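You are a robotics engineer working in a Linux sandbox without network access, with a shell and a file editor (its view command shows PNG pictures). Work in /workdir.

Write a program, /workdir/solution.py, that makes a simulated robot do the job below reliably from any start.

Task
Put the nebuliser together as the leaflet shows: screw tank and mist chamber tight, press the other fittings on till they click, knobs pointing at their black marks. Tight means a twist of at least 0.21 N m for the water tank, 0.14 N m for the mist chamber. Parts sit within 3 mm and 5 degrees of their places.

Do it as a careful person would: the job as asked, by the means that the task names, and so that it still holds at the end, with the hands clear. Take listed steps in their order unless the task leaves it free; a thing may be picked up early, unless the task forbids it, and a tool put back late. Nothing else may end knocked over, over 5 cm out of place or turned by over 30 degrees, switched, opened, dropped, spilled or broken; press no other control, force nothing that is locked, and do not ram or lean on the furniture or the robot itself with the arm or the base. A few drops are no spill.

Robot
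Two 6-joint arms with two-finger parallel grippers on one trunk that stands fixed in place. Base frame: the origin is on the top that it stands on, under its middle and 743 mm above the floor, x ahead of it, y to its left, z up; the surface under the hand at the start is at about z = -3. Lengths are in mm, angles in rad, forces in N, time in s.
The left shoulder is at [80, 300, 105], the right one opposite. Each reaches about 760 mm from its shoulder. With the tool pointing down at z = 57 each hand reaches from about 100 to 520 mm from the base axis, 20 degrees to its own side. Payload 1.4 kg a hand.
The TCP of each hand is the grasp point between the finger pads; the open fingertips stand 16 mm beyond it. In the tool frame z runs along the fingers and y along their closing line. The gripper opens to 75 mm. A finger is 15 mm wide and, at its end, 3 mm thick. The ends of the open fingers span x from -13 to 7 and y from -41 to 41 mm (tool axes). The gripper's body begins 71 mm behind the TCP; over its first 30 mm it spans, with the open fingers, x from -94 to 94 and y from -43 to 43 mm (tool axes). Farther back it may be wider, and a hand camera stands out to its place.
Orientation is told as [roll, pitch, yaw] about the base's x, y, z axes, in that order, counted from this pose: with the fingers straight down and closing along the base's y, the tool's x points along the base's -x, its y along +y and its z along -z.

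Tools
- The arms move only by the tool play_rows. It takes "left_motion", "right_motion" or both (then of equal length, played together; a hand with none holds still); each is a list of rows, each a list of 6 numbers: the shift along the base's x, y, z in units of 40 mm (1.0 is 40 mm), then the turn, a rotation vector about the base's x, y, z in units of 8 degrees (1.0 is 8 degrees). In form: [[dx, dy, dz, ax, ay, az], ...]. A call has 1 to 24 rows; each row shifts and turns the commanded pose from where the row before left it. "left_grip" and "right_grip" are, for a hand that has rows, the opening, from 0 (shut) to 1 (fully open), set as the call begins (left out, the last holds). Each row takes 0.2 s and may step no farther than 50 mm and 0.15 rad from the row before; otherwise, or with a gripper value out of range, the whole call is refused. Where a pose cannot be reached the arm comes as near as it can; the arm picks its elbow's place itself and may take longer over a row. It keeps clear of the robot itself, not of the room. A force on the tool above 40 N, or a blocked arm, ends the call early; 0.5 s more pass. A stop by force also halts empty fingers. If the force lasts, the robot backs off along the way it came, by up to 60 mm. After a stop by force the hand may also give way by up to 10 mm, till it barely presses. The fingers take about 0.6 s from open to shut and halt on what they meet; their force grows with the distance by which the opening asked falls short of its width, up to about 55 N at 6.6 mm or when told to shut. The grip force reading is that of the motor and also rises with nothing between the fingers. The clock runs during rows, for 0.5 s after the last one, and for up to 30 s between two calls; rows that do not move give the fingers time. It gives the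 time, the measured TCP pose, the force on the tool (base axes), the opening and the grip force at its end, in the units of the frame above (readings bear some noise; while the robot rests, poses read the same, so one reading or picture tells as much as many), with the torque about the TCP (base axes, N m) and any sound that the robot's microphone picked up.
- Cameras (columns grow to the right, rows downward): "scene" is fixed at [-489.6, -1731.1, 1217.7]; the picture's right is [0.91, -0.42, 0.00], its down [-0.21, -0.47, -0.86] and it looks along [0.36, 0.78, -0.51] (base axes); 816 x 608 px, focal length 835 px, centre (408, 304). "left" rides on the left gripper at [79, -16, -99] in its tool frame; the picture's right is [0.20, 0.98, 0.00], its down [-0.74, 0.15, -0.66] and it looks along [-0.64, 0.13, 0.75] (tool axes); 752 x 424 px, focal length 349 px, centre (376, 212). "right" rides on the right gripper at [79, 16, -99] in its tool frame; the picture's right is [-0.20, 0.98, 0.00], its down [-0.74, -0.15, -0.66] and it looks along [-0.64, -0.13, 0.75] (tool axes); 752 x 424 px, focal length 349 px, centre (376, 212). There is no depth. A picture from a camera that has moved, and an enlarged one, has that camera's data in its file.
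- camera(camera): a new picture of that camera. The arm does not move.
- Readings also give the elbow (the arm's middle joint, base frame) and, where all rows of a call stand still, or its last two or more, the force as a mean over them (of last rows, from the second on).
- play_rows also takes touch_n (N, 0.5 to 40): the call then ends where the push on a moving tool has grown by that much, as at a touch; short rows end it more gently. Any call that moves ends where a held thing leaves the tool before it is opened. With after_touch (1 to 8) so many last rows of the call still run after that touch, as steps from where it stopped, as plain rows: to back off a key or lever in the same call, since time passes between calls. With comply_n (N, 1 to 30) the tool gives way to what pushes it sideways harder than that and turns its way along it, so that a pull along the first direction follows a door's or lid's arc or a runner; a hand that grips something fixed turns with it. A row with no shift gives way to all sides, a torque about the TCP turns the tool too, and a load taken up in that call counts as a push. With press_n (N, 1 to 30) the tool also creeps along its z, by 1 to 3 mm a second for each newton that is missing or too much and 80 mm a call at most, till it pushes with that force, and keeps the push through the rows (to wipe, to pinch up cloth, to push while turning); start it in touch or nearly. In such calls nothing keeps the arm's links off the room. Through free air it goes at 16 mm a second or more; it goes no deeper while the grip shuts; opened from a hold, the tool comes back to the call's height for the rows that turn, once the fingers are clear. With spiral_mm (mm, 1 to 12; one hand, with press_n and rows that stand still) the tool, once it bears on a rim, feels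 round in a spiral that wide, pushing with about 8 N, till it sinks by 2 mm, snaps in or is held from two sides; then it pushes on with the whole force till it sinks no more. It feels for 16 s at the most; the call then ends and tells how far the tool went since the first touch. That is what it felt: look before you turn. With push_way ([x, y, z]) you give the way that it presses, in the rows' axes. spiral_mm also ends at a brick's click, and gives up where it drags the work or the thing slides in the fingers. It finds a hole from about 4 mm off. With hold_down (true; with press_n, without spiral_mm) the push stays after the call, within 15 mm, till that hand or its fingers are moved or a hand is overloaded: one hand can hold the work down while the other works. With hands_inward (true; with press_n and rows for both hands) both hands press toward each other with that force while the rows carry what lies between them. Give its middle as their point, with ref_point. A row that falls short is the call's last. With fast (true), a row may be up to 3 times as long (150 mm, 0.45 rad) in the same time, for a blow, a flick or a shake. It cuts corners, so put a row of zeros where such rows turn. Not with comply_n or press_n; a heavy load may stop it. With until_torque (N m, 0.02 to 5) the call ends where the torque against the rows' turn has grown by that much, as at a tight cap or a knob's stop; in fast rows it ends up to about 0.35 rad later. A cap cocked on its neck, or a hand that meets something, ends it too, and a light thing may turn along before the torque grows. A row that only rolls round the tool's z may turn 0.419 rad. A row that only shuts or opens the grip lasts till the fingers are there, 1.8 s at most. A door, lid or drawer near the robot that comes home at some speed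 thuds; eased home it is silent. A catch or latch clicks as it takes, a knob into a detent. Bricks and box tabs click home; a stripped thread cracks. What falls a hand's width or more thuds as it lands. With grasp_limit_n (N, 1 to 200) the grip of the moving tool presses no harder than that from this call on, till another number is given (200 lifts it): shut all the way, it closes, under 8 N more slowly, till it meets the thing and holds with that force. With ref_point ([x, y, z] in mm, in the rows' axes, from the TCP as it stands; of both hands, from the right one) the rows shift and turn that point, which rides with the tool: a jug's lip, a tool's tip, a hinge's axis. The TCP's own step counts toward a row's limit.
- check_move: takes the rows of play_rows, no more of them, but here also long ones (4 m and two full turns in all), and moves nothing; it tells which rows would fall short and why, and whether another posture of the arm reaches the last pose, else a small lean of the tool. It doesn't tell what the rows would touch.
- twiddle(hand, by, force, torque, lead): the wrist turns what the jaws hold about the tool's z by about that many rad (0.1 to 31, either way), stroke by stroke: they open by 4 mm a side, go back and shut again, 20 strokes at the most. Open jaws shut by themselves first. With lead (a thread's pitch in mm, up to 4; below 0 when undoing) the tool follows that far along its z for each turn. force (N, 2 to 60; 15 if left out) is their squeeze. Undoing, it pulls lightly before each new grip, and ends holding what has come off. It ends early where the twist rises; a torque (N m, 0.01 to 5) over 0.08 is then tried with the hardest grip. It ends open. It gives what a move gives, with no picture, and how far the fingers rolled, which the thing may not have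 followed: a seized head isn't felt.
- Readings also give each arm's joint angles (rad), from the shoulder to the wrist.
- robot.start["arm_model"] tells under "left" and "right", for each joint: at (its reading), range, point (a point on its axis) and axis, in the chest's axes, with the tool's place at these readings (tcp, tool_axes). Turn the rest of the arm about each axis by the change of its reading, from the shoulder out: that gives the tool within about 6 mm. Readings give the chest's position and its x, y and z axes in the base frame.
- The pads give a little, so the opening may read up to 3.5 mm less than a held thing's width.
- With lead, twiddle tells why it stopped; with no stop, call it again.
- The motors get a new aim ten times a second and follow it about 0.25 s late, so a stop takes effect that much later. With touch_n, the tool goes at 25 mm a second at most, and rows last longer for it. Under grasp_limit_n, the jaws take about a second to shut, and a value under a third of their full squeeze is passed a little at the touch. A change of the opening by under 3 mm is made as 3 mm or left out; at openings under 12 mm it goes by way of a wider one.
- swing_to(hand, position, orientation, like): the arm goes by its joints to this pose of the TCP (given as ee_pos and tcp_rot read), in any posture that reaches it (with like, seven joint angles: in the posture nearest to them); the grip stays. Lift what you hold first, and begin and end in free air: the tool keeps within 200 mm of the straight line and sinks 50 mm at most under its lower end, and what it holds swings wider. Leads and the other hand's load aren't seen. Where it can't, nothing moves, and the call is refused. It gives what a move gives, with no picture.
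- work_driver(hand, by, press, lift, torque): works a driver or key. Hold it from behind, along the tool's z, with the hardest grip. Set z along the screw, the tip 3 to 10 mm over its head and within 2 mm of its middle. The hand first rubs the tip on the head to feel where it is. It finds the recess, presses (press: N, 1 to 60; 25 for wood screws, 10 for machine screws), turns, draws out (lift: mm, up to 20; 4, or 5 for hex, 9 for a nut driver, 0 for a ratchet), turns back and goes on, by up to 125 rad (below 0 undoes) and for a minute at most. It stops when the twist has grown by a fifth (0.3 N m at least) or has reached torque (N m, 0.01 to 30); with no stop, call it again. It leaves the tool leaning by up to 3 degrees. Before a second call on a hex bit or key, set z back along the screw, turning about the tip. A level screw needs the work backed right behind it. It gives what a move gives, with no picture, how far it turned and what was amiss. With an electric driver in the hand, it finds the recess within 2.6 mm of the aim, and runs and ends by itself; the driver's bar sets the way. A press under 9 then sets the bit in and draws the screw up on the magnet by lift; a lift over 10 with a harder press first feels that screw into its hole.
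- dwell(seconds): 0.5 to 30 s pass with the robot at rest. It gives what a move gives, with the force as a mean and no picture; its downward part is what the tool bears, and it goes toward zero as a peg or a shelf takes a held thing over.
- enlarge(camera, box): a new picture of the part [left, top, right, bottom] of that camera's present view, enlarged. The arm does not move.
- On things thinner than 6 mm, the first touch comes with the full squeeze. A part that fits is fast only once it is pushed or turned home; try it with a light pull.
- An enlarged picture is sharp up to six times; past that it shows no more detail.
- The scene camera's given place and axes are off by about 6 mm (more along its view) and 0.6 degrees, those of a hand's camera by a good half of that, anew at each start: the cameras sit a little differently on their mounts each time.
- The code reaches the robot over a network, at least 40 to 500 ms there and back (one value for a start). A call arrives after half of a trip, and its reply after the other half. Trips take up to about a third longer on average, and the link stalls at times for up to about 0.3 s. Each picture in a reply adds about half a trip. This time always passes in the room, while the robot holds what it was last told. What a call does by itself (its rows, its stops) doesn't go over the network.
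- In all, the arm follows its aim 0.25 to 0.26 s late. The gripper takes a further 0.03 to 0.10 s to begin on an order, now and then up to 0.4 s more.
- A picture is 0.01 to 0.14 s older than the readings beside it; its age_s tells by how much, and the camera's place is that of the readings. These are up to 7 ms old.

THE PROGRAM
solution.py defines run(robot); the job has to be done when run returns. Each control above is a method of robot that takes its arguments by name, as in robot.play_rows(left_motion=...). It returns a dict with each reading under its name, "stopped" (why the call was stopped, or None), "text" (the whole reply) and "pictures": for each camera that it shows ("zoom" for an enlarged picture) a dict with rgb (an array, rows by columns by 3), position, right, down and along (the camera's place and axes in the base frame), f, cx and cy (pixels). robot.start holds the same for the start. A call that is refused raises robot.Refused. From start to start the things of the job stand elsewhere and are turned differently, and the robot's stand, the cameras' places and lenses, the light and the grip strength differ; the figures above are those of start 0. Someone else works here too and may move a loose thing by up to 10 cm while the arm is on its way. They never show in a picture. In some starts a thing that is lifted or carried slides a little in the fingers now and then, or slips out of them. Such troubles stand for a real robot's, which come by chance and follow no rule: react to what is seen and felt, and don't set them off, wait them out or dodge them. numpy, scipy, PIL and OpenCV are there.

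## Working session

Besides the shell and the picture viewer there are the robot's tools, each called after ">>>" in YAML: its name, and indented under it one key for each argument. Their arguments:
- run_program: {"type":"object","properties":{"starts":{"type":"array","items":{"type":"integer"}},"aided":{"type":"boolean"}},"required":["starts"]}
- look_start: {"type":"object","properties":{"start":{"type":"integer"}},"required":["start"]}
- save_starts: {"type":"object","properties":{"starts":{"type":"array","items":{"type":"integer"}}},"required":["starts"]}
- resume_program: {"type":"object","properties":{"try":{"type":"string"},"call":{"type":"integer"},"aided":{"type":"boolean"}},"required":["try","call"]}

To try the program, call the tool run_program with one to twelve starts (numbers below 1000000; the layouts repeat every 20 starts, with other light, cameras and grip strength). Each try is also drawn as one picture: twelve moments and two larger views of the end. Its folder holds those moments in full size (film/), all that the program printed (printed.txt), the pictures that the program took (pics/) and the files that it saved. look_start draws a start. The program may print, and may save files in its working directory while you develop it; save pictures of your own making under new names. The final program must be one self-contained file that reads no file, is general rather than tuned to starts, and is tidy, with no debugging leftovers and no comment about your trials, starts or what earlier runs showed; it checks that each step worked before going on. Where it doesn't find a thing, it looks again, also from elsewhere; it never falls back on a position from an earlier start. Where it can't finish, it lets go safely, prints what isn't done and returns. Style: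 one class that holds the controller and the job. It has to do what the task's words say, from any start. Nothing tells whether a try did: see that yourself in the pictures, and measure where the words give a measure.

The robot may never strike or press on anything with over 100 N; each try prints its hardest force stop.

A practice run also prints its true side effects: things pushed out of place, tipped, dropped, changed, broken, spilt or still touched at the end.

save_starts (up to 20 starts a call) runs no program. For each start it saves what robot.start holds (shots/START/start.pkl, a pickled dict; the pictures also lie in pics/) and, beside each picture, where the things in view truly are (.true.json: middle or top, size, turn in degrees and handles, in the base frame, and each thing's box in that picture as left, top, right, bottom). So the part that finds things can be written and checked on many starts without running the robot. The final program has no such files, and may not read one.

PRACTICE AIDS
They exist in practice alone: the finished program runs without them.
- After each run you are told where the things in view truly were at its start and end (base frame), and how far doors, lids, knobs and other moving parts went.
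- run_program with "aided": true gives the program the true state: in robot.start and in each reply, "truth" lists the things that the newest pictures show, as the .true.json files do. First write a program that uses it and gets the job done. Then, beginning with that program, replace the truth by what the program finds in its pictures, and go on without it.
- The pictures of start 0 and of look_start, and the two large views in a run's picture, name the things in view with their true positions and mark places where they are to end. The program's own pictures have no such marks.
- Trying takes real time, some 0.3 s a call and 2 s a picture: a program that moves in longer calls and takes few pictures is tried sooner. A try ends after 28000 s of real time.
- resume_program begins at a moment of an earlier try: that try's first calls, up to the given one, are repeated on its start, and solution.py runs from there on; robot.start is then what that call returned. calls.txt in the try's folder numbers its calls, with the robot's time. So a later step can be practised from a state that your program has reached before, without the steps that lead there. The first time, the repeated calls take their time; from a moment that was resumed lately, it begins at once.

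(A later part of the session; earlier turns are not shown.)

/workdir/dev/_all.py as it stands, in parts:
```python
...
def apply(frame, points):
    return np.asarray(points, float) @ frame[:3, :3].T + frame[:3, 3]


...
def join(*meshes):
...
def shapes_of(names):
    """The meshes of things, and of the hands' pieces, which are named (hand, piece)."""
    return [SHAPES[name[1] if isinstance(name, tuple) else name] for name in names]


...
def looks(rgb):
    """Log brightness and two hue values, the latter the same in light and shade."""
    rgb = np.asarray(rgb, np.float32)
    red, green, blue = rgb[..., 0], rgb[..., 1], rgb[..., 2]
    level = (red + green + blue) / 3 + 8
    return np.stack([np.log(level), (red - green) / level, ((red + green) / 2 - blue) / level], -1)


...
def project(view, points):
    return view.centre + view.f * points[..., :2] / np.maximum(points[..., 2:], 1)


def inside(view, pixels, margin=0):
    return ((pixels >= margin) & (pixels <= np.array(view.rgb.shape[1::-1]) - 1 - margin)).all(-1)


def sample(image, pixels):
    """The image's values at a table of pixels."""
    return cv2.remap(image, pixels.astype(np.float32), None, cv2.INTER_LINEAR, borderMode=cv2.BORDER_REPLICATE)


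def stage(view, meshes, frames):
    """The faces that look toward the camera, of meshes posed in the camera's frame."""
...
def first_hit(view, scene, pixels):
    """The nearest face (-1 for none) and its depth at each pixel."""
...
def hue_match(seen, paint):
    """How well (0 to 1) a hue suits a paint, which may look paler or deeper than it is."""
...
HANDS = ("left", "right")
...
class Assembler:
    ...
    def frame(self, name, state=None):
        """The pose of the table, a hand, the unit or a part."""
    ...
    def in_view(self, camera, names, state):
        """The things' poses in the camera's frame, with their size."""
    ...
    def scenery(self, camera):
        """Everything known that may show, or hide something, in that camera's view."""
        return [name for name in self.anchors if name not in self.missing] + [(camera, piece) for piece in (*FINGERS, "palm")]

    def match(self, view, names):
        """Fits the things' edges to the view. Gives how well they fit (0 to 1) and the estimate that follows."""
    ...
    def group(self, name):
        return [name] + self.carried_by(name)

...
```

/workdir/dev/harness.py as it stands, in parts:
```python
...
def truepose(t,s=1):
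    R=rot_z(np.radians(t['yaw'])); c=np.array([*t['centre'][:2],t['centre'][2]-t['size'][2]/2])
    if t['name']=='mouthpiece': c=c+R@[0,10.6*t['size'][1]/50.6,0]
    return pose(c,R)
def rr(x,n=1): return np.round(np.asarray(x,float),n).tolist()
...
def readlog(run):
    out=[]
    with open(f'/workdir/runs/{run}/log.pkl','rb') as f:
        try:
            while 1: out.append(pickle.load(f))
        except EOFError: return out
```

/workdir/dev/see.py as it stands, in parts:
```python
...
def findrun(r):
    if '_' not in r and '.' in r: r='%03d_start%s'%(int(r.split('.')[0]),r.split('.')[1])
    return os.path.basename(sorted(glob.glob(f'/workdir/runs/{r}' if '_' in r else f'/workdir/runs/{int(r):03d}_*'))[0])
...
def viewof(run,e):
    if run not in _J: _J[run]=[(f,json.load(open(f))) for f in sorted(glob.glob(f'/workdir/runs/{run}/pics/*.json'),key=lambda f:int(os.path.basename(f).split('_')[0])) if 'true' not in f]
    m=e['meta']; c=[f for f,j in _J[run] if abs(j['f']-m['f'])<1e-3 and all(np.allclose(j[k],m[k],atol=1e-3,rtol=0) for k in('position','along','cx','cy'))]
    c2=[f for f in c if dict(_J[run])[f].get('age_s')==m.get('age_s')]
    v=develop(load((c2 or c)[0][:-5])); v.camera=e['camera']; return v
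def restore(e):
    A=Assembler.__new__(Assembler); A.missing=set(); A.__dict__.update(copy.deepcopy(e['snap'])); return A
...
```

```bash
cd /workdir && cat src/c_vision.py
```

```text
# ---------------------------------------------------------------- pictures

EDGE_NOISE = 2.0  # pixels; more than an edge point's scatter, since neighbours err together
GOOD_FIT = 0.45


def looks(rgb):
    """Log brightness and two hue values, the latter the same in light and shade."""
    rgb = np.asarray(rgb, np.float32)
    red, green, blue = rgb[..., 0], rgb[..., 1], rgb[..., 2]
    level = (red + green + blue) / 3 + 8
    return np.stack([np.log(level), (red - green) / level, ((red + green) / 2 - blue) / level], -1)


LOOKS = looks(list(PAINTS.values()))
HUE_SLACK = np.float32([{"ground": 0.2, "clear": 0.2, "navy": 0.16, "black": 0.15}.get(name, 0.1) for name in PAINTS])


def develop(picture):
    """A camera's reply as a view with even brightness and no colour cast."""
    rgb = cv2.GaussianBlur(np.asarray(picture["rgb"], np.float32), (0, 0), 0.6)
    pixels = rgb[::6, ::6].reshape(-1, 3)
    level = pixels.mean(1)
    light = pixels[level >= np.percentile(level, 60)]
    cast = np.median(light / (light.mean(1, keepdims=True) + 1e-3), axis=0)
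    rgb *= (135 / (np.percentile(level, 92) + 1) / np.maximum(cast, 0.2)).astype(np.float32)
    axes = Rotation.from_matrix(np.array([picture["right"], picture["down"], picture["along"]]).T).as_matrix()
    return SimpleNamespace(rgb=rgb, f=float(picture["f"]), centre=np.array([picture["cx"], picture["cy"]]) - 0.5,
                           told=pose(picture["position"], axes))


def shrunk(view, factor):
    if factor <= 1:
        return view
    rows, columns = (size // factor for size in view.rgb.shape[:2])
    rgb = cv2.resize(view.rgb[:rows * factor, :columns * factor], (columns, rows), interpolation=cv2.INTER_AREA)
    return SimpleNamespace(rgb=rgb, f=view.f / factor, centre=(view.centre + 0.5) / factor - 0.5)


def project(view, points):
    return view.centre + view.f * points[..., :2] / np.maximum(points[..., 2:], 1)


def inside(view, pixels, margin=0):
    return ((pixels >= margin) & (pixels <= np.array(view.rgb.shape[1::-1]) - 1 - margin)).all(-1)


def sample(image, pixels):
    """The image's values at a table of pixels."""
    return cv2.remap(image, pixels.astype(np.float32), None, cv2.INTER_LINEAR, borderMode=cv2.BORDER_REPLICATE)


def stage(view, meshes, frames):
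    """The faces that look toward the camera, of meshes posed in the camera's frame."""
    corners, planes, paints, owners, bodies = [], [], [], [], []
    for index, (mesh, frame) in enumerate(zip(meshes, frames)):
        points, normals = apply(frame, mesh.points), mesh.normals @ inverse(frame[:3, :3])
        offset = (normals * points[mesh.faces[:, 0]]).sum(1)
        front = offset < -1e-6
        shown = front & (points[mesh.faces, 2].min(1) > 8)
        corners.append(project(view, points)[mesh.faces[shown]])
        planes.append(normals[shown] / offset[shown, None])
        paints.append(mesh.paint[shown])
        owners.append(np.full(shown.sum(), index))
        bodies.append((points, front))
    return SimpleNamespace(corners=np.concatenate(corners), planes=np.concatenate(planes), bodies=bodies,
                           paint=np.concatenate(paints + [[0]]), owner=np.concatenate(owners + [[-1]]))


def first_hit(view, scene, pixels):
    """The nearest face (-1 for none) and its depth at each pixel."""
    low, high = scene.corners.min(1), scene.corners.max(1)
    order = np.argsort(pixels[:, 0])
    columns, rows = pixels[order].T
    begin = np.searchsorted(columns, low[:, 0])
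    face, rank = spread(np.searchsorted(columns, high[:, 0]) - begin)
    ray = begin[face] + rank
    near = (rows[ray] >= low[face, 1]) & (rows[ray] <= high[face, 1])
    face, ray = face[near], order[ray[near]]
    arms = scene.corners[face] - pixels[ray, None]
    ahead = np.roll(arms, -1, axis=1)
    within = (arms[..., 0] * ahead[..., 1] - arms[..., 1] * ahead[..., 0] <= 1e-6).all(1)
    face, ray = face[within], ray[within]
    plane = scene.planes[face]
    depth = 1 / np.maximum((plane[:, :2] * (pixels[ray] - view.centre)).sum(1) / view.f + plane[:, 2], 1e-6)
    back_to_front = np.argsort(-depth)
    nearest, distance = np.full(len(pixels), -1), np.full(len(pixels), np.inf)
    nearest[ray[back_to_front]], distance[ray[back_to_front]] = face[back_to_front], depth[back_to_front]
    return nearest, distance


def visible_edges(view, meshes, frames, wanted, gap, margin=3):
    """Points every `gap` pixels on the edges that the wanted meshes show, with the paint on both sides."""
    scene = stage(view, meshes, frames)
    found = []
    for index in wanted:
        mesh, (points, front) = meshes[index], scene.bodies[index]
        one, other = front[mesh.edges[:, 2]], front[mesh.edges[:, 3]]
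        drawn = ((one != other) | (mesh.sharp & one)) & (points[mesh.edges[:, :2], 2].min(1) > 15)
        edges = mesh.edges[drawn]
        run = project(view, points[edges[:, 1]]) - project(view, points[edges[:, 0]])
        length = norm(run, axis=1)
        ends = np.cumsum(length)
        marks = np.arange(gap / 2, length.sum() - 1e-6, gap)
        edge = np.searchsorted(ends, marks)
        share = ((ends[edge] - marks) / length[edge])[:, None]
        local = share * mesh.points[edges[edge, 0]] + (1 - share) * mesh.points[edges[edge, 1]]
        found.append((np.full(len(edge), index), local, apply(frames[index], local),
                      unit_length(run[edge, ::-1] * [1, -1]), (one != other)[drawn][edge],
                      (edges[edge, 2] == edges[edge, 3]) | (mesh.paint[edges[edge, 2]] != mesh.paint[edges[edge, 3]]), edges[edge, :2], share))
    body, local, point, normal, outline, painted, ends, share = (np.concatenate(column) for column in zip(*found))
    pixel = project(view, point)
    keep = np.flatnonzero(inside(view, pixel, margin))
    probes = pixel[keep] + np.array([0, -1.5, 1.5])[:, None, None] * normal[keep]
    face, depth = (value.reshape(3, -1) for value in first_hit(view, scene, probes.reshape(-1, 2)))
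    seen = depth[0] > point[keep, 2] - 0.6
    keep, paint = keep[seen], scene.paint[face[1:, seen]]
    bold = (paint[0] != paint[1]) & (outline[keep] | painted[keep])
    if bold.any():
        clear = bold | (cKDTree(pixel[keep[bold]]).query(pixel[keep])[0] > 4.5)
        keep, paint = keep[clear], paint[:, clear]
    return SimpleNamespace(body=body[keep], local=local[keep], point=point[keep], pixel=pixel[keep],
                           normal=normal[keep], outline=outline[keep], paint=paint,
                           ends=ends[keep], share=share[keep])


def hue_match(seen, paint):
    """How well (0 to 1) a hue suits a paint, which may look paler or deeper than it is."""
    red, yellow = LOOKS[paint, 1], LOOKS[paint, 2]
    depth = np.clip((seen[..., 1] * red + seen[..., 2] * yellow) / (red ** 2 + yellow ** 2 + 1e-6), 0.45, 1.4)
    miss = (seen[..., 1] - depth * red) ** 2 + (seen[..., 2] - depth * yellow) ** 2
    slack = HUE_SLACK[paint] + 0.22 * depth * np.hypot(red, yellow)
    return 1 / (1 + (miss / (2 * slack ** 2)) ** 2)


def edge_match(before, after, paint):
    """How well (0 to 1) the looks on the two sides of edges suit their paints."""
    first, second = paint[0][:, None], paint[1][:, None]
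    step, wanted = after - before, LOOKS[second] - LOOKS[first]
    hue = np.hypot(wanted[..., 1], wanted[..., 2])
    by_hue, by_light = hue > 0.3, abs(wanted[..., 0]) > 0.75
    hue_step = (step[..., 1] * wanted[..., 1] + step[..., 2] * wanted[..., 2]) * (by_hue / (hue ** 2 + 1e-6))
    light_step = step[..., 0] * (by_light / (wanted[..., 0] + 1e-6))
    right_way = np.where(by_hue | by_light, np.clip(3 * np.maximum(hue_step, light_step), 0.04, 1), 0.8)
    return right_way * (0.1 + 0.9 * hue_match(before, first)) * (0.1 + 0.9 * hue_match(after, second))


def edge_scores(image, pixels, normals, paint):
    """How much the image of looks has the expected edge at each of a table of pixels."""
    across, along = 1.2 * normals, normals[..., ::-1] * np.float32([1.2, -1.2])
    before, after = sample(image, pixels - across), sample(image, pixels + across)
    step, skew = after - before, sample(image, pixels + along) - sample(image, pixels - along)
    contrast, skew = (np.einsum("...k,...k", change, change) for change in (step, skew))
    return edge_match(before, after, paint) * contrast / (contrast + 6 * skew + 0.008)


def telling(edges):
    """Weights of edge points; those between two paints count most."""
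    return np.where(edges.paint[0] != edges.paint[1], 1.0, 0.3).astype(np.float32)


def find_edges(view, edges, reach):
    """The likeliest places of each edge point along its normal: offsets and their weights."""
    offsets = np.arange(-reach - 3, reach + 4)
    line = edges.pixel[:, None] + offsets[:, None] * edges.normal[:, None]
    tangent = edges.normal[:, None, ::-1] * [1, -1]
    strips = [sample(view.rgb, line + side * tangent) for side in (-1.5, 0, 1.5)]
    profile, skew = sum(strips) / 3, (strips[2] - strips[0]) * 2 / 9
    skew = norm(skew[:, 2:-4] + skew[:, 3:-3] + skew[:, 4:-2], axis=2)
    slope = norm(profile[:, 2:] - profile[:, :-2], axis=2)
    left, middle, right = slope[:, 1:-3], slope[:, 2:-2], slope[:, 3:-1]
    peak = (middle >= left) & (middle > right)
    place = offsets[3:-3] + np.clip((right - left) / (2 * (2 * middle - left - right) + 1e-6), -0.5, 0.5)
    seen = looks(profile)
    weight = peak * edge_match(seen[:, 1:-5], seen[:, 5:-1], edges.paint) * middle ** 2 / (middle ** 2 + 100)
    weight *= np.exp(-(skew / (0.35 * middle + 2)) ** 2)
    best = np.argsort(-weight, axis=1)[:, :4]
    return np.take_along_axis(place, best, 1), np.take_along_axis(weight, best, 1)


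def edge_slopes(view, edges, slopes, directions):
    """Pixels that each edge point goes along its direction for a unit change of each unknown."""
    x, y, z = edges.point.T
    pull = np.c_[directions, -(directions[:, 0] * x + directions[:, 1] * y) / z] * (view.f / z)[:, None]
    lever = (pull[:, :, None] * np.c_[edges.local, np.ones(len(z))][:, None]).reshape(-1, 12)
    result = np.zeros((len(z), slopes.shape[0]))
    for body in np.unique(edges.body):
        own = edges.body == body
        result[own] = lever[own] @ slopes[:, body, :3].reshape(-1, 12).T
    return result


def widened(scores):
    """Score maps in which every ridge is a pixel broader on each side."""
    return np.maximum(scores, 0.85 * cv2.dilate(scores.reshape(-1, scores.shape[-1]), None).reshape(scores.shape))


def edge_flow(view, edges, slopes):
    """Pixels that each edge point goes along the columns and the rows for a unit change of each unknown."""
    return np.array([edge_slopes(view, edges, slopes, np.tile(way, (len(edges.body), 1))) for way in np.eye(2)])


def search_edges(view, edges, slopes, drawn_at, random):
    """The likeliest unknowns. Many guesses climb the edge scores, which sharpen as fewer guesses are left."""
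    some = np.linspace(0, len(edges.body) - 1, min(len(edges.body), 200)).astype(int)
    flow, weights = edge_flow(view, edges, slopes)[:, some].astype(np.float32), telling(edges)[some]
    reach = int(min(3.5 * norm(flow, axis=2).mean(1).max() + 2, 36))
    shifts = np.mgrid[-reach:reach + 1, -reach:reach + 1].reshape(2, -1).T
    maps = edge_scores(looks(view.rgb), np.float32(edges.pixel[some, None] + shifts), np.float32(edges.normal[some, None]),
                       edges.paint[:, some]).reshape(len(some), 2 * reach + 1, -1)
    maps = [np.pad(maps.astype(np.float32), ((0, 0), (4, 4), (4, 4)))]
    for _ in range(3):
        maps.append(widened(maps[-1]))
    side = maps[0].shape[1]

    def rating(guesses, blur):
        column, row = np.clip(flow @ np.float32(guesses - drawn_at).T + side / 2, 0, side - 1).astype(np.int32)
        scores = maps[blur].take((np.arange(len(some), dtype=np.int32)[:, None] * side + column) * side + row)
        return weights @ scores / weights.sum() - 0.002 * (guesses ** 2).sum(1)

    across = np.einsum("nk,knu->nu", edges.normal[some], flow)
    stiffness, modes = np.linalg.eigh(across.T @ across / len(some))
    guesses = drawn_at * random.random((6000, 1)) + 1.2 * random.normal(size=(6000, len(slopes)))
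    scores = rating(guesses, 3)
    for blur, count in ((3, 300), (2, 200), (2, 120), (1, 80), (1, 50), (1, 30), (0, 20), (0, 10)):
        steps = random.normal(size=(count, 3000 // count, len(slopes))) / np.sqrt(3 + 3 * stiffness / (blur + 0.6) ** 2)
        steps[:, 0] = 0
        tried = guesses[np.argsort(-scores)[:count], None] + steps @ modes.T
        scores = rating(tried.reshape(-1, len(slopes)), blur).reshape(count, -1)
        guesses, scores = tried[np.arange(count), scores.argmax(1)], scores.max(1)
    return guesses[scores.argmax()]


def snap_edges(view, edges, slopes, guess, noise):
    """Draws the edges onto those of the picture nearby. Gives the unknowns, their information and the quality."""
    places, weights = find_edges(view, edges, 5)
    slope, step = edge_slopes(view, edges, slopes, edges.normal), np.zeros(len(guess))
    for blur in (2.0, 1.5, 1.2, 1.0, 0.8, 0.7, 0.7):
        near = weights * np.exp(-0.5 * ((places - (slope @ step)[:, None]) / blur) ** 2)
        total = near.sum(1)
        aim, trust = (near * places).sum(1) / (total + 1e-9), total / (total + 0.12)
        weighted = slope.T * trust / noise ** 2
        certainty = np.eye(len(guess)) + weighted @ slope
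        step = np.linalg.solve(certainty, weighted @ aim - guess)
    edges.W = trust
    quality = trust @ telling(edges) / (telling(edges).sum() + 2)
    return SimpleNamespace(guess=guess + step, certainty=certainty, quality=quality, edges=edges)


def fit_edges(view, edges_at, slopes):
    """Fits unknowns of unit variance from coarse to fine, anew from each result till two agree."""
    guess, random = np.zeros(len(slopes)), np.random.default_rng(0)
    edges = edges_at(guess, view, 5)
    fits = [SimpleNamespace(guess=guess, certainty=np.eye(len(guess)), quality=0.0, edges=edges)]
    if len(edges.body) < 8:
        return fits[0]
    doubt = np.sqrt((edge_slopes(view, edges, slopes, edges.normal) ** 2).sum(1).mean())
    coarse = int(np.clip(min(max(doubt / 3, 2), np.ptp(edges.pixel, axis=0).mean() / 45), 1, 6))
    levels = [shrunk(view, factor) for factor in [coarse] + [2] * (coarse > 2) + [1, 1]]
    while len(fits) < 3 or (len(fits) < 5 and norm(fits[-1].guess - fits[-2].guess) > 0.3):
        edges = edges_at(guess, levels[0], 1.5)
        if len(edges.body) < 8:
            break
        guess = search_edges(levels[0], edges, slopes, guess, random)
        for level in levels:
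            edges = edges_at(guess, level, 3 if level is view else 2)
            if len(edges.body) < 8:
                break
            fit = snap_edges(level, edges, slopes, guess, EDGE_NOISE * level.f / view.f)
            guess = fit.guess
        fits.append(fit if len(edges.body) >= 8 else fits[0])
    return max(fits, key=lambda fit: fit.quality - 0.002 * fit.guess @ fit.guess)


def scanner(view, hidden):
    """A function that rates edges (0 to 1) at each of many shifts in space, by the pixels that aren't hidden."""
    image, free = looks(view.rgb), 1 - cv2.dilate(hidden, None, iterations=2, borderValue=1)
    pixels = np.float32(np.indices(free.shape)[::-1].transpose(1, 2, 0))

    @cache
    def scores(direction, before, after):
        normal = np.float32([np.cos(direction * np.pi / 8), np.sin(direction * np.pi / 8)])
        return widened(np.float32(edge_scores(image, pixels, normal, np.array([[before], [after]])) * free))

    def rate(edges, shifts):
        some = np.linspace(0, len(edges.body) - 1, min(len(edges.body), 90)).astype(int)
        spots = project(view, np.float32(edges.point[some, None]) + np.float32(shifts)) + 0.5
        column, row = np.clip(spots, 0, pixels[-1, -1]).astype(int).transpose(2, 0, 1)
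        directions = np.round(np.arctan2(*edges.normal[some].T[::-1]) * 8 / np.pi).astype(int) % 16
        found = [scores(*kind).take(spot) for *kind, spot in zip(directions, *edges.paint[:, some], row * free.shape[1] + column)]
        return np.average(found, axis=0, weights=telling(edges)[some])

    return rate
```

```bash
cd /workdir && cat dev/harness.py dev/whole.py dev/resume.sh dev/sum.py dev/rep.py dev/t_fing2.py dev/q.sh; cat dev/_all.py | head -5
```

```text
import sys,os,copy,traceback
from full import *
class Spy:
    def __init__(s,robot): s.r=robot; s.start=robot.start; s.Refused=robot.Refused; s.n=0; s.truth={}; s.fresh=[]; s.upd(robot.start); s.said=set(); s.last=None
    def upd(s,o):
        if o.get('truth'): s.fresh=[t['name'] for t in o['truth']]
        for t in o.get('truth') or []: s.truth[t['name'].replace('nebuliser unit','unit')]=t
    def __getattr__(s,k):
        f=getattr(s.r,k)
        def g(**kw):
            s.n+=1; o=f(**kw); s.upd(o); s.last=o
            if k not in('camera','enlarge'):
                ex=[l for l in o['text'].split('\n') if l.strip() and not l.startswith(('left_','right_','chest','time_s')) and 'allow a turn' not in l]
                if ex or o['stopped']: print(f'   #{s.n}',o['stopped'],ex)
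            return o
        return g
def truepose(t,s=1):
    R=rot_z(np.radians(t['yaw'])); c=np.array([*t['centre'][:2],t['centre'][2]-t['size'][2]/2])
    if t['name']=='mouthpiece': c=c+R@[0,10.6*t['size'][1]/50.6,0]
    return pose(c,R)
def rr(x,n=1): return np.round(np.asarray(x,float),n).tolist()
class Dev(Assembler):
    verbose=True
    def __init__(s,robot,resume=None):
        spy=Spy(robot); s.logf=open('log.pkl','wb')
        if resume:
            d=pickle.load(open(resume,'rb')); spy.start=d.pop('_start'); spy.n=d.pop('_n'); spy.truth={**d.pop('_truth'),**spy.truth}
            super().__init__(spy); s.__dict__.update(d)
        else: super().__init__(spy)
    def snap(s): return {k:v for k,v in s.__dict__.items() if k not in('robot','logf')}|{'reading':{k:v for k,v in s.reading.items() if k!='pictures'}}
    def log(s,kind,**kw): pickle.dump(dict(kind=kind,n=s.robot.n,**kw),s.logf); s.logf.flush()
    def mark(s,tag):
        pickle.dump(s.snap()|dict(_start=s.robot.start,_n=s.robot.n,_truth=s.robot.truth),open(f'mark_{s.robot.n}.pkl','wb')); print(f'== {tag} @{s.robot.n} t={s.reading["time_s"]}')
    def picture(s,camera,points=None):
        v=super().picture(camera,points); v.n=s.robot.n; v.meta={k:x for k,x in list(s.robot.last['pictures'].values())[0].items() if k!='rgb'}
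        s.log('pic',meta=v.meta,camera=camera,snap=s.snap(),truth=s.robot.truth)
        return v
    def match(s,view,names):
        m=super().match(view,names)
        s.log('match',pic=getattr(view,'n',0),meta=getattr(view,'meta',None),camera=view.camera,names=names,snap=s.snap(),q=m.quality,sur=m.surprise,truth=s.robot.truth)
        if s.verbose: print(f'   fit #{getattr(view,"n",0)}',view.camera,[n if isinstance(n,str) else 'f' for n in names][:3],'q %.2f s %.1f'%(m.quality,m.surprise))
        return m
    def play(s,hand,commands,*a,**k):
        c0=s.command[hand]; m0=s.motors[hand]; r=super().play(hand,commands,*a,**k)
        s.log('play',hand=hand,c0=c0,m0=m0,commands=commands,m1=s.motors[hand],reading={k:v for k,v in s.reading.items() if k.startswith((hand,'time','stopped'))})
        return r
    def detect(s,view,name):
        r=super().detect(view,name); t=s.robot.truth.get(name)
        if r:
            d=inverse(truepose(t))@s.frame(name) if t else pose([999,0,0]); y=np.degrees(turn_of(d[:3,:3])[2])*(name=='unit' or PARTS[name].keyed)
            print('  found' if norm(d[:2,3])<(45 if name=='unit' else 20) and abs(y)<12 else 'FALSE',name,'#%d'%s.robot.n,rr(d[:3,3],0),rr(y))
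        return r
    def note(s,tag,h,name,x):
        o=s.reading; print('    ',tag,rr(x,0),rr(s.off_seat(name)[:3,3]),'F',o[h+'_force'],'Tz',o[h+'_torque'][2],'w',o[h+'_gripper_width'])
    def plan(s,name):
        t=time.time(); l=super().plan(name); print('  plan',name,l.hand,'cost',rr(l.cost,2),'tilt',rr(np.degrees(np.arccos(-l.grasp[2,2]))),'w',rr(l.width),'relay' if l.goal is not None else '',rr(time.time()-t),'s'); return l
    def line_up(s,h,name,spin):
        super().line_up(h,name,spin); print('  ALIGN',name,'err',s.err(name),*s.where(name)[:6]); s.log('align',name=name,err=s.err(name),where=s.where(name))
    def attempt(s,name):
        s.mark('attempt '+name); r=super().attempt(name); o=s.off_seat(name)
        print('  END',name,r,*s.where(name),'| seen',rr(o[:3,3]),rr(np.degrees(turn_of(o[:3,:3])))); s.log('end',name=name,ok=r,where=s.where(name),seen=o); return r
    def err(s,name,to='unit'):
        t=s.robot.truth
        if name not in t or to not in t: return None
        a=inverse(s.frame(to))@s.frame(name); b=inverse(truepose(t[to]))@truepose(t[name]); h=[0,0,t[name]['size'][2]/2]
        return rr(s.frame(to)[:3,:3]@(apply(a,h)-apply(b,h)))+[rr(np.degrees(np.arccos(min(1,a[2,2])))),t[name].get('tilt')]+([rr(np.degrees(turn_of(a[:3,:3]@b[:3,:3].T)[2]))] if PARTS[name].keyed else [])
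    def where(s,name):
        t=s.robot.truth; k=t['unit']['size'][0]/230; b=inverse(truepose(t['unit']))@truepose(t[name])
        return 'off seat',rr(b[:3,3]/k-PARTS[name].seat),'yaw',rr(np.degrees(turn_of(b[:3,:3])[2])),'tilt',t[name].get('tilt'),'unit',t['unit']['centre'][:2],t['unit']['yaw']
def readlog(run):
    out=[]
    with open(f'/workdir/runs/{run}/log.pkl','rb') as f:
        try:
            while 1: out.append(pickle.load(f))
        except EOFError: return out
import sys; sys.path.insert(0,'/workdir/dev')
from harness import *
def run(robot):
    A=Dev(robot); t=time.time()
    try: A.assemble()
    except Exception: traceback.print_exc(file=sys.stdout)
    print('real',time.time()-t,'cpu',time.process_time(),' '*2500)
#!/bin/bash
# resume.sh RUN CALL firstpart [lastpart]: writes a solution.py that goes on from a mark
cat > /workdir/solution.py <<PY
import sys; sys.path.insert(0,'/workdir/dev')
from harness import *
def run(robot):
    A=Dev(robot,'/workdir/runs/$1/mark_$2.pkl'); t=time.time(); names=list(PARTS)
    a=[i for i,n in enumerate(names) if '$3' in n][0]; b=[i for i,n in enumerate(names) if '${4:-mouth}' in n][0]
    try:
        for n in names[a:b+1]: A.fit_part(n)
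    except Exception: traceback.print_exc(file=sys.stdout)
    print('real',time.time()-t,'cpu',time.process_time(),' '*2500)
PY
import sys,glob,re
short=lambda s:{'timer knob':'timer','mist knob':'mistk','battery pack':'batt'}.get(s,s.split()[-1][:6])
for d in sorted(glob.glob(f'/workdir/runs/{int(sys.argv[1]):03d}_*'),key=lambda d:int(d.split('start')[1])):
    if len(sys.argv)>2 and d.split('start')[1] not in sys.argv[2:]: continue
    out=[]; n=al=0; relay=False
    for l in open(d+'/printed.txt').read().split('\n'):
        if l.startswith('== attempt'): n=re.search(r'@(\d+)',l).group(1); al=0; relay=False
        elif l.startswith('  plan'): relay='relay' in l
        elif l.startswith('  ALIGN'): al+=1
        elif l.startswith('  END'):
            nm,ok,off,yaw,tilt=re.match(r'  END (.*?) (True|False) off seat (\[.*?\]) yaw (\S+) tilt (\S+)',l).groups(); off=eval(off); s=short(nm)
            if relay: s='>'
            elif ok=='False': s+=f'@{n} FAIL{off}'
            else:
                if max(map(abs,off))>1.6 or int(tilt)>2: s+=f'{off}t{tilt}'
                if s[:4] in('time','mist','batt','mout'): s+=f'({float(yaw):.0f})'
            out.append(s+(f'*{al}@{n}' if al>1 else ''))
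        elif l.startswith('   #'):
            if 'torque grew' not in l and 'heard: snap' not in l: out.append('{'+re.sub(r"None|\[|\]|'",'',l.strip())[:90]+'}')
        elif l.strip() and not l.startswith(' '): out.append(f'\n    <@{n} '+l.replace('; trying again','').split('. Not fitted')[0].strip()[:100]+'>' if not l.startswith('real') else 'R%d C%d'%tuple(float(x) for x in l.split()[1:4:2]))
    print(d.split('/')[-1],' '.join(out).replace(', ',' '))
import re
def rep(p,name,new):
    """replace a top-level def or a method by name"""
    p='/workdir/src/'+p; s=open(p).read()
    m=re.search(r'^( *)def '+name+r'\(',s,re.M); a=m.start(); ind=len(m.group(1))
    e=re.compile(r'\n+(?= {0,%d}\S)|\n*\Z'%ind).search(s,m.end())
    open(p,'w').write(s[:a]+new.strip('\n')+s[e.start():])
def sub(p,old,new,count=1):
    p='/workdir/src/'+p; s=open(p).read(); assert s.count(old)==count,(old,s.count(old)); open(p,'w').write(s.replace(old,new))
from see import *
from multiprocessing import Pool
cv2.setNumThreads(1)
def one(a):
    s,h=a; run=findrun(f'33.{s}'); M=[e for e in readlog(run) if e['kind']=='match' and e['names'][0]==(h,'finger+')][:3]; out=f'{s} {h[0]} '
    V=[viewof(run,e) for e in M]
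    for e,v in zip(M,V):
        A=restore(e); A.forget((h,'mount'),[3,3,6,.005,.005,.005]); m=A.match(v,e['names']); out+=f"w{A.opening(h)} {rr(m.state[A.slots[h,'mount']][:3])} "
    for k in (0.96,0.98,1,1.02,1.04):
        A=restore(M[0]); tot=0
        for e,v in zip(M,V):
            A.reading[h+'_gripper_width']=e['snap']['reading'][h+'_gripper_width']*k; m=A.match(v,e['names']); A.state,A.covariance=m.state,m.covariance; tot+=m.surprise**2
        out+=' %.0f'%tot
    return out
print('\n'.join(Pool(2).map(one,[(s,h) for s in (50,51,52,53,55,58) for h in HANDS])))
#!/bin/bash
# q.sh RUN CALL [lines]: the log with fits from an attempt on
sed -n "/^== attempt.*@$2 /,\$p" /workdir/runs/$1/printed.txt | grep -v -e '^     turn' -e 'torque grew' | sed "s/, / /g; s/'water tank' 'dose cup'/+/; s/^ *//" | cut -c1-${W:-130} | head -${3:-30}
"""Assembles the nebuliser with two arms, guided by fitting its parts' shapes to the pictures.

Lengths are in mm and angles in rad. A pose is a 4x4 matrix.
"""
from contextlib import suppress
```

```bash
cd /workdir && cat dev/see.py dev/full.py && cat > dev/t_fing2.py <<'EOF'
from see import *
from multiprocessing import Pool
cv2.setNumThreads(1)
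def one(a):
    s,h=a; run=findrun(f'33.{s}'); M=[e for e in readlog(run) if e['kind']=='match' and e['names'][0]==(h,'finger+')][:3]; out=f'{s} {h[0]} '
    V=[viewof(run,e) for e in M]
    out+=str([e['snap']['reading'][h+'_gripper_width'] for e in M])
    for k in (0,0.4,0.8,1.2,1.6):
        A=restore(M[0]); tot=0; q=[]
        for e,v in zip(M,V):
            A.reading[h+'_gripper_width']=e['snap']['reading'][h+'_gripper_width']+k; m=A.match(v,e['names']); A.state,A.covariance=m.state,m.covariance; tot+=m.surprise**2; q.append(m.quality)
        out+=' | %.0f q%.2f z%.1f'%(tot,np.mean(q),A.state[A.slots[h,'mount']][2])
    return out
print('\n'.join(Pool(2).map(one,[(s,h) for s in (50,51,52,53,55,58) for h in HANDS])))
EOF
export OMP_NUM_THREADS=1 OPENBLAS_NUM_THREADS=1; cd dev && time python t_fing2.py
```

```text
from harness import *
from util import load
import sys
def findrun(r):
    if '_' not in r and '.' in r: r='%03d_start%s'%(int(r.split('.')[0]),r.split('.')[1])
    return os.path.basename(sorted(glob.glob(f'/workdir/runs/{r}' if '_' in r else f'/workdir/runs/{int(r):03d}_*'))[0])
_J={}
def viewof(run,e):
    if run not in _J: _J[run]=[(f,json.load(open(f))) for f in sorted(glob.glob(f'/workdir/runs/{run}/pics/*.json'),key=lambda f:int(os.path.basename(f).split('_')[0])) if 'true' not in f]
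    m=e['meta']; c=[f for f,j in _J[run] if abs(j['f']-m['f'])<1e-3 and all(np.allclose(j[k],m[k],atol=1e-3,rtol=0) for k in('position','along','cx','cy'))]
    c2=[f for f in c if dict(_J[run])[f].get('age_s')==m.get('age_s')]
    v=develop(load((c2 or c)[0][:-5])); v.camera=e['camera']; return v
def restore(e):
    A=Assembler.__new__(Assembler); A.missing=set(); A.__dict__.update(copy.deepcopy(e['snap'])); return A
if __name__=='__main__':
    ims=[]
    if sys.argv[2]=='list':
        L=readlog(findrun(sys.argv[1])); lo,hi=(int(a) for a in sys.argv[3:5]) if len(sys.argv)>3 else (0,1e9)
        print('; '.join(f"{e['pic']} {str(e['names'][0])[-7:]}{'+' if len(e['names'])>1 else ''} {e['q']:.2f}/{e['sur']:.1f}" for e in L if e['kind']=='match' and lo<=e['pic']<=hi)); sys.exit()
    for a in sys.argv[1:]:
        if a is sys.argv[1] or '.' in a or '_' in a: run=findrun(a); L=readlog(run); continue
        n=int(a); es=[e for e in L if e['kind']=='match' and e['pic']==n]; Es=[]
        v=viewof(run,[e for e in L if e['kind']=='pic' and e['n']==n][0])
        for e in {str(e['names']):e for e in sorted(es,key=lambda e:e['q'])}.values():
            A=restore(e); m=A.match(v,e['names']); Es.append(m.edges); print(n,e['names'][0],rr([m.quality,m.surprise],2),end='; ')
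        ims.append(draw(v,Es,float(os.environ.get('K',0.8))))
    sheet(ims,int(os.environ.get('C',3 if len(ims)>4 else 2)) if len(ims)>1 else 1,'../pics/a.png'); print('drawn')
import glob,pickle,json,time
for _f in sorted(glob.glob('/workdir/src/*.py')): _s=globals().get('_s','')+open(_f).read()
open('/workdir/dev/_all.py','w').write(_s)
exec(compile(_s,'/workdir/dev/_all.py','exec'))
from util import sheet,runlog
np.set_printoptions(suppress=True,linewidth=170)
def draw(view,Es,scale=1):
    im=(255*np.clip(view.rgb/200,0,1)**.7).astype(np.uint8)
    if scale!=1: im=cv2.resize(im,None,fx=scale,fy=scale,interpolation=cv2.INTER_AREA if scale<1 else cv2.INTER_CUBIC)
    for E in Es:
        for p,w in zip(E.pixel,getattr(E,'W',np.ones(len(E.body)))):
            u,v=np.round((p+.5)*scale-.5).astype(int); im[v:v+1+(scale>=1),u:u+1+(scale>=1)]=(255,255,0) if w>0.4 else (255,0,0)
    return im
def shot(n): return pickle.load(open(f'/workdir/shots/{n}/start.pkl','rb'))
50 l [14.4, 74.6, 34.8] | 7 q0.64 z-2.0 | 32 q0.63 z-2.7 | 63 q0.41 z-3.4 | 137 q0.40 z-4.8 | 163 q0.39 z-5.8
50 r [13.7, 74.9, 35.0] | 59 q0.44 z-1.4 | 83 q0.43 z-2.1 | 184 q0.43 z-3.0 | 219 q0.42 z-3.5 | 248 q0.40 z-4.0
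51 l [14.1, 75.0, 35.1] | 47 q0.65 z-2.5 | 57 q0.45 z-3.2 | 69 q0.44 z-4.0 | 144 q0.44 z-5.2 | 167 q0.43 z-6.3
51 r [14.5, 75.0, 35.1] | 57 q0.46 z3.0 | 76 q0.45 z2.3 | 191 q0.45 z1.4 | 215 q0.44 z0.8 | 248 q0.42 z0.3
52 l [14.4, 74.9, 34.9] | 46 q0.66 z-2.9 | 75 q0.43 z-3.7 | 90 q0.42 z-4.4 | 109 q0.40 z-5.0 | 202 q0.39 z-6.3
52 r [13.4, 74.9, 34.9] | 23 q0.60 z-7.7 | 31 q0.60 z-8.4 | 40 q0.58 z-9.1 | 49 q0.57 z-9.9 | 149 q0.37 z-10.6
53 l [14.4, 75.0, 35.0] | 43 q0.67 z1.9 | 62 q0.45 z1.3 | 79 q0.44 z0.7 | 160 q0.43 z-0.6 | 186 q0.42 z-1.4
53 r [14.4, 75.0, 35.0] | 46 q0.67 z1.7 | 63 q0.45 z1.0 | 79 q0.44 z0.2 | 100 q0.42 z-0.4 | 220 q0.42 z-1.2
55 l [14.6, 74.5, 34.6] | 46 q0.66 z-6.1 | 62 q0.43 z-6.7 | 76 q0.42 z-7.4 | 165 q0.42 z-8.5 | 191 q0.41 z-9.7
55 r [13.9, 74.7, 34.7] | 36 q0.69 z-3.4 | 46 q0.69 z-4.1 | 61 q0.45 z-4.8 | 75 q0.44 z-5.6 | 174 q0.42 z-6.4
58 l [13.6, 74.5, 34.6] | 52 q0.62 z1.1 | 63 q0.42 z0.5 | 81 q0.41 z-0.2 | 90 q0.40 z-0.8 | 206 q0.38 z-1.5
58 r [14.3, 74.5, 34.6] | 42 q0.67 z-3.3 | 56 q0.43 z-3.9 | 68 q0.42 z-4.6 | 79 q0.40 z-5.4 | 91 q0.39 z-5.9
real	0m9.676s
user	0m17.219s
sys	0m1.305s
```

```bash
cd /workdir/dev && export OMP_NUM_THREADS=1 OPENBLAS_NUM_THREADS=1; sed -i 's/for k in (0,0.4,0.8,1.2,1.6)/for k in (-0.4,-0.8,-1.2,-1.6,-2.0)/' t_fing2.py && python t_fing2.py | cut -d']' -f2
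```

```text
 | 7 q0.64 z-1.2 | 17 q0.64 z-0.5 | 62 q0.40 z0.3 | 112 q0.38 z1.2 | 14 q0.21 z15.7
 | 46 q0.64 z-0.8 | 36 q0.63 z-0.2 | 19 q0.60 z0.6 | 43 q0.59 z1.4 | 97 q0.36 z2.1
 | 28 q0.65 z-1.8 | 15 q0.64 z-0.7 | 30 q0.63 z-0.1 | 61 q0.40 z0.6 | 91 q0.37 z1.2
 | 41 q0.70 z3.6 | 27 q0.69 z4.3 | 23 q0.67 z5.2 | 70 q0.40 z5.9 | 156 q0.37 z6.7
 | 3 q0.66 z-2.0 | 17 q0.64 z-1.2 | 106 q0.39 z-0.3 | 173 q0.37 z0.9 | 235 q0.34 z1.4
 | 19 q0.59 z-7.0 | 36 q0.57 z-5.9 | 83 q0.35 z-5.2 | 163 q0.32 z-3.6 | 43 q0.25 z4.7
 | 25 q0.66 z2.6 | 16 q0.64 z3.6 | 43 q0.62 z4.2 | 91 q0.39 z4.9 | 133 q0.37 z5.5
 | 34 q0.66 z2.4 | 17 q0.65 z3.4 | 49 q0.62 z4.1 | 107 q0.38 z4.8 | 181 q0.35 z5.6
 | 33 q0.65 z-5.5 | 9 q0.64 z-4.4 | 34 q0.62 z-3.7 | 66 q0.38 z-3.1 | 191 q0.35 z-0.7
 | 18 q0.68 z-2.7 | 12 q0.67 z-1.8 | 36 q0.64 z-1.0 | 77 q0.40 z-0.3 | 130 q0.37 z0.5
 | 40 q0.61 z1.8 | 14 q0.59 z2.6 | 53 q0.58 z3.3 | 88 q0.36 z3.8 | 96 q0.33 z3.7
 | 28 q0.66 z-2.6 | 8 q0.65 z-1.6 | 58 q0.40 z-0.8 | 122 q0.39 z0.1 | 76 q0.39 z0.2
```

```bash
cd /workdir/dev && export OMP_NUM_THREADS=1 OPENBLAS_NUM_THREADS=1; grep -B8 FALSE ../runs/033_start52/printed.txt | tail -12; grep -h -B1 'found battery' ../runs/033_*/printed.txt | grep fit
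```

```text
   fit #24 left ['air filter'] q 0.77 s 0.3
  found air filter #24 [-2.0, 5.0, -1.0] 0.0
   fit #23 left ['battery pack'] q 0.38 s 2.1
   fit #23 left ['battery pack'] q 0.42 s 1.4
   fit #25 left ['battery pack'] q 0.51 s 4.3
   fit #25 left ['battery pack'] q 0.52 s 2.4
   fit #25 left ['battery pack'] q 0.51 s 0.4
   fit #25 left ['battery pack'] q 0.51 s 0.3
FALSE battery pack #25 [-107.0, 190.0, -0.0] 162.8
   fit #35 right ['battery pack'] q 0.62 s 0.8
   fit #26 left ['battery pack'] q 0.69 s 1.1
   fit #26 left ['battery pack'] q 0.71 s 1.5
   fit #75 right ['battery pack'] q 0.67 s 0.2
   fit #26 left ['battery pack'] q 0.70 s 1.5
   fit #74 right ['battery pack'] q 0.69 s 0.3
   fit #55 right ['battery pack'] q 0.67 s 0.5
   fit #48 right ['battery pack'] q 0.65 s 0.1
   fit #54 right ['battery pack'] q 0.63 s 0.7
```

```bash
cd /workdir/dev && export OMP_NUM_THREADS=1 OPENBLAS_NUM_THREADS=1; K=0.8 python see.py 33.52 23 25
```

```text
23 mouthpiece [0.3, 0.45]; 23 filter cover [0.68, 1.9]; 23 mist chamber [0.28, 0.8]; 23 battery pack [0.42, 1.35]; 23 pleated tube [0.5, 0.93]; 23 mist knob [0.61, 0.33]; 23 timer knob [0.64, 0.49]; 23 air filter [0.77, 0.16]; 25 battery pack [0.52, 2.41]; drawn
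```

View /workdir/pics/a.png

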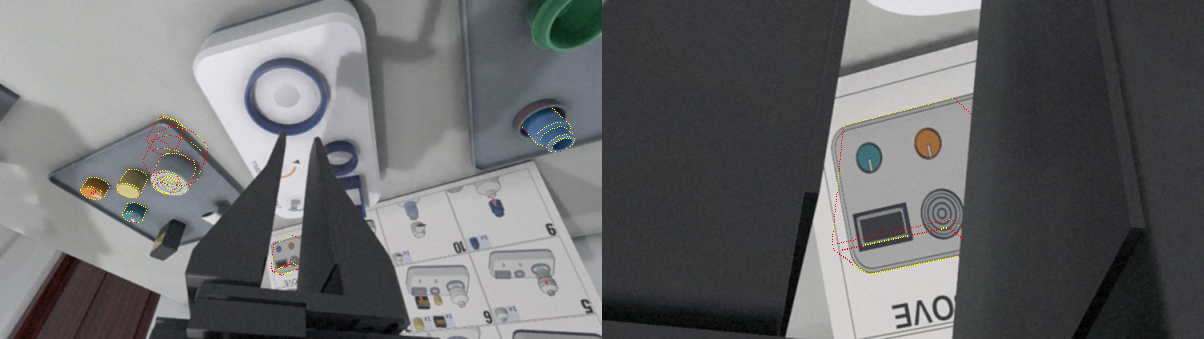

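```bash
cd /workdir/dev && export OMP_NUM_THREADS=1 OPENBLAS_NUM_THREADS=1; cat > t_body.py <<'EOF'
from see import *
from multiprocessing import Pool
cv2.setNumThreads(1)
def body(A,view,name):
    names=[name]+[o for o in A.scenery(view.camera) if o not in A.group(name)]
    meshes,frames=shapes_of(names),A.in_view(view.camera,names,A.state)
    c=project(view,apply(frames[0],meshes[0].points))
    px=c.min(0)+np.ptp(c,axis=0)*np.random.default_rng(0).random((400,2))
    al=stage(view,meshes[:1],frames[:1]); f0,_=first_hit(view,al,px)
    sc=stage(view,meshes,frames); f,_=first_hit(view,sc,px)
    own=(sc.owner[f]==0)&inside(view,px)
    if own.sum()<5: return 0,0,0
    seen=looks(sample(view.rgb,px[None,own]))[0]; p=sc.paint[f[own]]
    return own.sum()/(f0>=0).sum(),np.median(seen[:,0]-LOOKS[p,0]),hue_match(seen,p).mean()
def one(s):
    run=findrun(f'33.{s}'); out=[]
    for e in readlog(run):
        if e['kind']=='match' and isinstance(e['names'][0],str) and e['q']>0.36:
            n=e['names'][0]; A=restore(e); v=viewof(run,e); m=A.match(v,e['names']); A.state=m.state
            t=e['truth'].get(n); ok=t is not None and norm((truepose(t)[:3,3]-A.frame(n)[:3,3])[:2])<35
            out.append((n,ok,v.f>400,m.quality,*body(A,v,n),s,e['pic']))
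    return out
R=sum(Pool(2).map(one,range(50,60)),[]); pickle.dump(R,open('body.pkl','wb'))
for n in ['unit',*PARTS]:
  for z in (0,1):
    a=np.array([r[3:7] for r in R if r[0]==n and r[1] and r[2]==z and r[4]>0.6])
    if len(a): print(n,'zoom'*z,len(a),'q',rr(np.percentile(a[:,0],[0,50]),2),'dl',rr(np.percentile(a[:,2],[0,50,100]),2),'hue',rr(np.percentile(a[:,3],[0,50]),2))
for r in R:
    if not r[1] and r[4]>0.55: print(r[0],r[2],rr(r[3:7],2),r[7:])
EOF
python t_body.py
```

```text
unit  92 q [0.67, 0.78] dl [-0.52, -0.23, 0.07] hue [0.88, 0.99]
water tank  12 q [0.6, 0.71] dl [-0.48, -0.29, -0.11] hue [0.97, 1.0]
water tank zoom 20 q [0.62, 0.67] dl [-0.22, -0.07, 0.15] hue [0.97, 1.0]
dose cup  11 q [0.51, 0.63] dl [-0.92, -0.32, -0.08] hue [0.96, 0.99]
dose cup zoom 20 q [0.65, 0.7] dl [-0.54, -0.22, 0.24] hue [0.91, 0.99]
mist baffle  12 q [0.67, 0.75] dl [-0.47, -0.17, 0.13] hue [0.97, 1.0]
mist baffle zoom 20 q [0.75, 0.79] dl [0.05, 0.31, 0.54] hue [0.97, 1.0]
mist chamber  15 q [0.63, 0.74] dl [-0.48, -0.29, -0.09] hue [1.0, 1.0]
mist chamber zoom 20 q [0.72, 0.78] dl [-0.3, 0.03, 0.19] hue [0.99, 1.0]
air filter  10 q [0.56, 0.7] dl [-0.8, -0.71, -0.25] hue [0.88, 0.98]
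air filter zoom 20 q [0.61, 0.77] dl [-0.57, -0.42, -0.07] hue [0.95, 1.0]
battery pack  12 q [0.62, 0.72] dl [-0.23, -0.14, 0.36] hue [0.85, 0.9]
battery pack zoom 40 q [0.62, 0.67] dl [-0.23, -0.08, 0.3] hue [0.87, 0.96]
filter cover  10 q [0.45, 0.69] dl [-0.77, -0.46, 0.2] hue [0.97, 0.99]
filter cover zoom 20 q [0.76, 0.81] dl [-0.82, -0.43, 0.31] hue [0.96, 1.0]
timer knob  10 q [0.53, 0.6] dl [-0.81, -0.43, 0.33] hue [0.88, 0.92]
timer knob zoom 40 q [0.58, 0.69] dl [-0.69, -0.11, 0.35] hue [0.9, 0.97]
mist knob  12 q [0.39, 0.59] dl [-0.66, -0.25, 0.3] hue [0.89, 0.93]
mist knob zoom 40 q [0.57, 0.67] dl [-0.68, -0.05, 0.55] hue [0.91, 0.96]
pleated tube  10 q [0.44, 0.48] dl [-0.75, -0.54, -0.34] hue [0.96, 0.98]
pleated tube zoom 20 q [0.55, 0.58] dl [-0.47, -0.21, 0.09] hue [0.93, 0.98]
mouthpiece  10 q [0.56, 0.65] dl [-0.33, 0.01, 0.14] hue [0.98, 1.0]
mouthpiece zoom 20 q [0.63, 0.76] dl [-0.22, 0.05, 0.24] hue [0.8, 0.99]
battery pack False [0.42, 1.0, 0.41, 0.98] (50, 24)
battery pack True [0.36, 1.0, 0.68, 0.97] (50, 26)
battery pack True [0.37, 1.0, 0.68, 0.97] (50, 26)
battery pack True [0.37, 1.0, 0.68, 0.97] (50, 26)
battery pack True [0.37, 1.0, 0.68, 0.97] (50, 26)
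battery pack False [0.45, 0.79, 1.09, 0.96] (50, 24)
mouthpiece False [0.39, 1.0, -0.6, 1.0] (50, 24)
battery pack False [0.38, 1.0, 1.16, 0.94] (52, 23)
battery pack False [0.42, 0.9, 1.14, 0.95] (52, 23)
battery pack True [0.51, 0.88, 1.19, 0.94] (52, 25)
battery pack True [0.52, 0.88, 1.19, 0.94] (52, 25)
battery pack True [0.51, 0.89, 1.19, 0.94] (52, 25)
battery pack True [0.51, 0.89, 1.19, 0.94] (52, 25)
mouthpiece False [0.42, 1.0, -0.48, 1.0] (53, 24)
mouthpiece False [0.4, 1.0, -0.57, 0.99] (53, 24)
mouthpiece False [0.51, 1.0, -0.42, 0.9] (53, 34)
mouthpiece True [0.42, 1.0, -0.47, 0.88] (53, 35)
mouthpiece True [0.42, 1.0, -0.47, 0.88] (53, 35)
unit False [0.78, 0.98, -0.38, 0.99] (54, 16)
unit False [0.79, 0.62, -0.34, 0.99] (54, 18)
battery pack False [0.39, 1.0, 0.61, 0.81] (54, 50)
battery pack False [0.36, 1.0, 0.31, 0.91] (54, 50)
battery pack False [0.46, 1.0, 1.17, 0.92] (54, 55)
battery pack True [0.41, 1.0, 1.11, 0.92] (54, 57)
battery pack True [0.42, 1.0, 1.11, 0.92] (54, 57)
battery pack True [0.43, 1.0, 1.11, 0.93] (54, 57)
battery pack False [0.44, 1.0, 1.15, 0.93] (54, 55)
battery pack True [0.41, 1.0, 1.1, 0.95] (54, 58)
battery pack False [0.44, 1.0, 0.94, 1.0] (54, 55)
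battery pack True [0.39, 1.0, 0.97, 0.99] (54, 59)
battery pack True [0.4, 1.0, 0.97, 0.99] (54, 59)
battery pack True [0.4, 1.0, 0.97, 0.99] (54, 59)
battery pack True [0.4, 1.0, 0.97, 0.99] (54, 59)
battery pack False [0.41, 1.0, -0.35, 0.98] (54, 67)
battery pack False [0.44, 1.0, 1.09, 0.97] (54, 67)
battery pack False [0.36, 1.0, 0.63, 0.92] (54, 72)
mist chamber False [0.36, 1.0, -0.05, 0.93] (54, 84)
battery pack False [0.41, 0.96, 0.78, 0.99] (56, 44)
battery pack False [0.43, 1.0, 0.75, 1.0] (56, 44)
battery pack False [0.46, 0.84, 1.09, 0.9] (56, 44)
battery pack False [0.42, 1.0, 0.75, 1.0] (56, 44)
mouthpiece False [0.41, 1.0, -0.45, 1.0] (56, 44)
mouthpiece False [0.44, 1.0, -0.29, 1.0] (56, 44)
mouthpiece False [0.37, 0.94, -0.44, 1.0] (56, 44)
battery pack False [0.42, 1.0, 1.09, 0.9] (56, 57)
battery pack False [0.42, 1.0, 1.13, 0.93] (56, 57)
battery pack False [0.4, 1.0, 1.14, 0.96] (56, 57)
battery pack True [0.41, 1.0, 1.13, 0.95] (56, 60)
battery pack True [0.41, 1.0, 1.13, 0.95] (56, 60)
battery pack False [0.39, 1.0, 1.19, 0.91] (56, 65)
battery pack False [0.36, 1.0, 1.04, 0.96] (57, 45)
battery pack False [0.37, 1.0, 0.46, 0.94] (57, 45)
mouthpiece False [0.42, 1.0, -0.49, 0.96] (57, 45)
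mouthpiece False [0.36, 1.0, -0.55, 0.9] (57, 45)
mouthpiece False [0.37, 1.0, -0.48, 1.0] (57, 45)
mouthpiece False [0.37, 1.0, -0.55, 0.97] (57, 45)
mouthpiece False [0.38, 1.0, -0.56, 0.96] (57, 45)
battery pack False [0.39, 0.82, 0.93, 0.82] (58, 23)
battery pack False [0.39, 1.0, 0.43, 0.94] (58, 23)
battery pack False [0.39, 1.0, 1.2, 0.92] (58, 31)
battery pack False [0.41, 1.0, 1.21, 0.94] (58, 31)
battery pack False [0.38, 1.0, 1.22, 0.93] (58, 31)
mist chamber False [0.37, 1.0, -0.16, 0.94] (58, 40)
battery pack False [0.42, 1.0, 1.09, 0.9] (58, 40)
battery pack False [0.39, 1.0, 1.1, 0.93] (58, 40)
battery pack False [0.4, 1.0, 1.09, 0.95] (58, 40)
battery pack True [0.37, 1.0, 1.11, 0.93] (58, 42)
battery pack True [0.42, 1.0, 1.1, 0.93] (58, 42)
battery pack False [0.37, 1.0, -0.25, 0.99] (58, 40)
mouthpiece False [0.45, 1.0, -0.27, 0.96] (59, 25)
battery pack False [0.39, 1.0, 1.08, 1.0] (59, 31)
battery pack False [0.38, 1.0, 1.06, 0.94] (59, 31)
mouthpiece False [0.42, 1.0, -0.39, 0.96] (59, 31)
mouthpiece False [0.42, 1.0, -0.45, 0.91] (59, 31)
air filter False [0.39, 1.0, -0.46, 0.59] (59, 40)
mouthpiece False [0.4, 1.0, -0.74, 0.77] (59, 40)
battery pack False [0.37, 1.0, 1.14, 0.98] (59, 46)
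battery pack False [0.39, 1.0, 0.93, 1.0] (59, 50)
battery pack False [0.39, 0.97, 0.88, 0.9] (59, 50)
```

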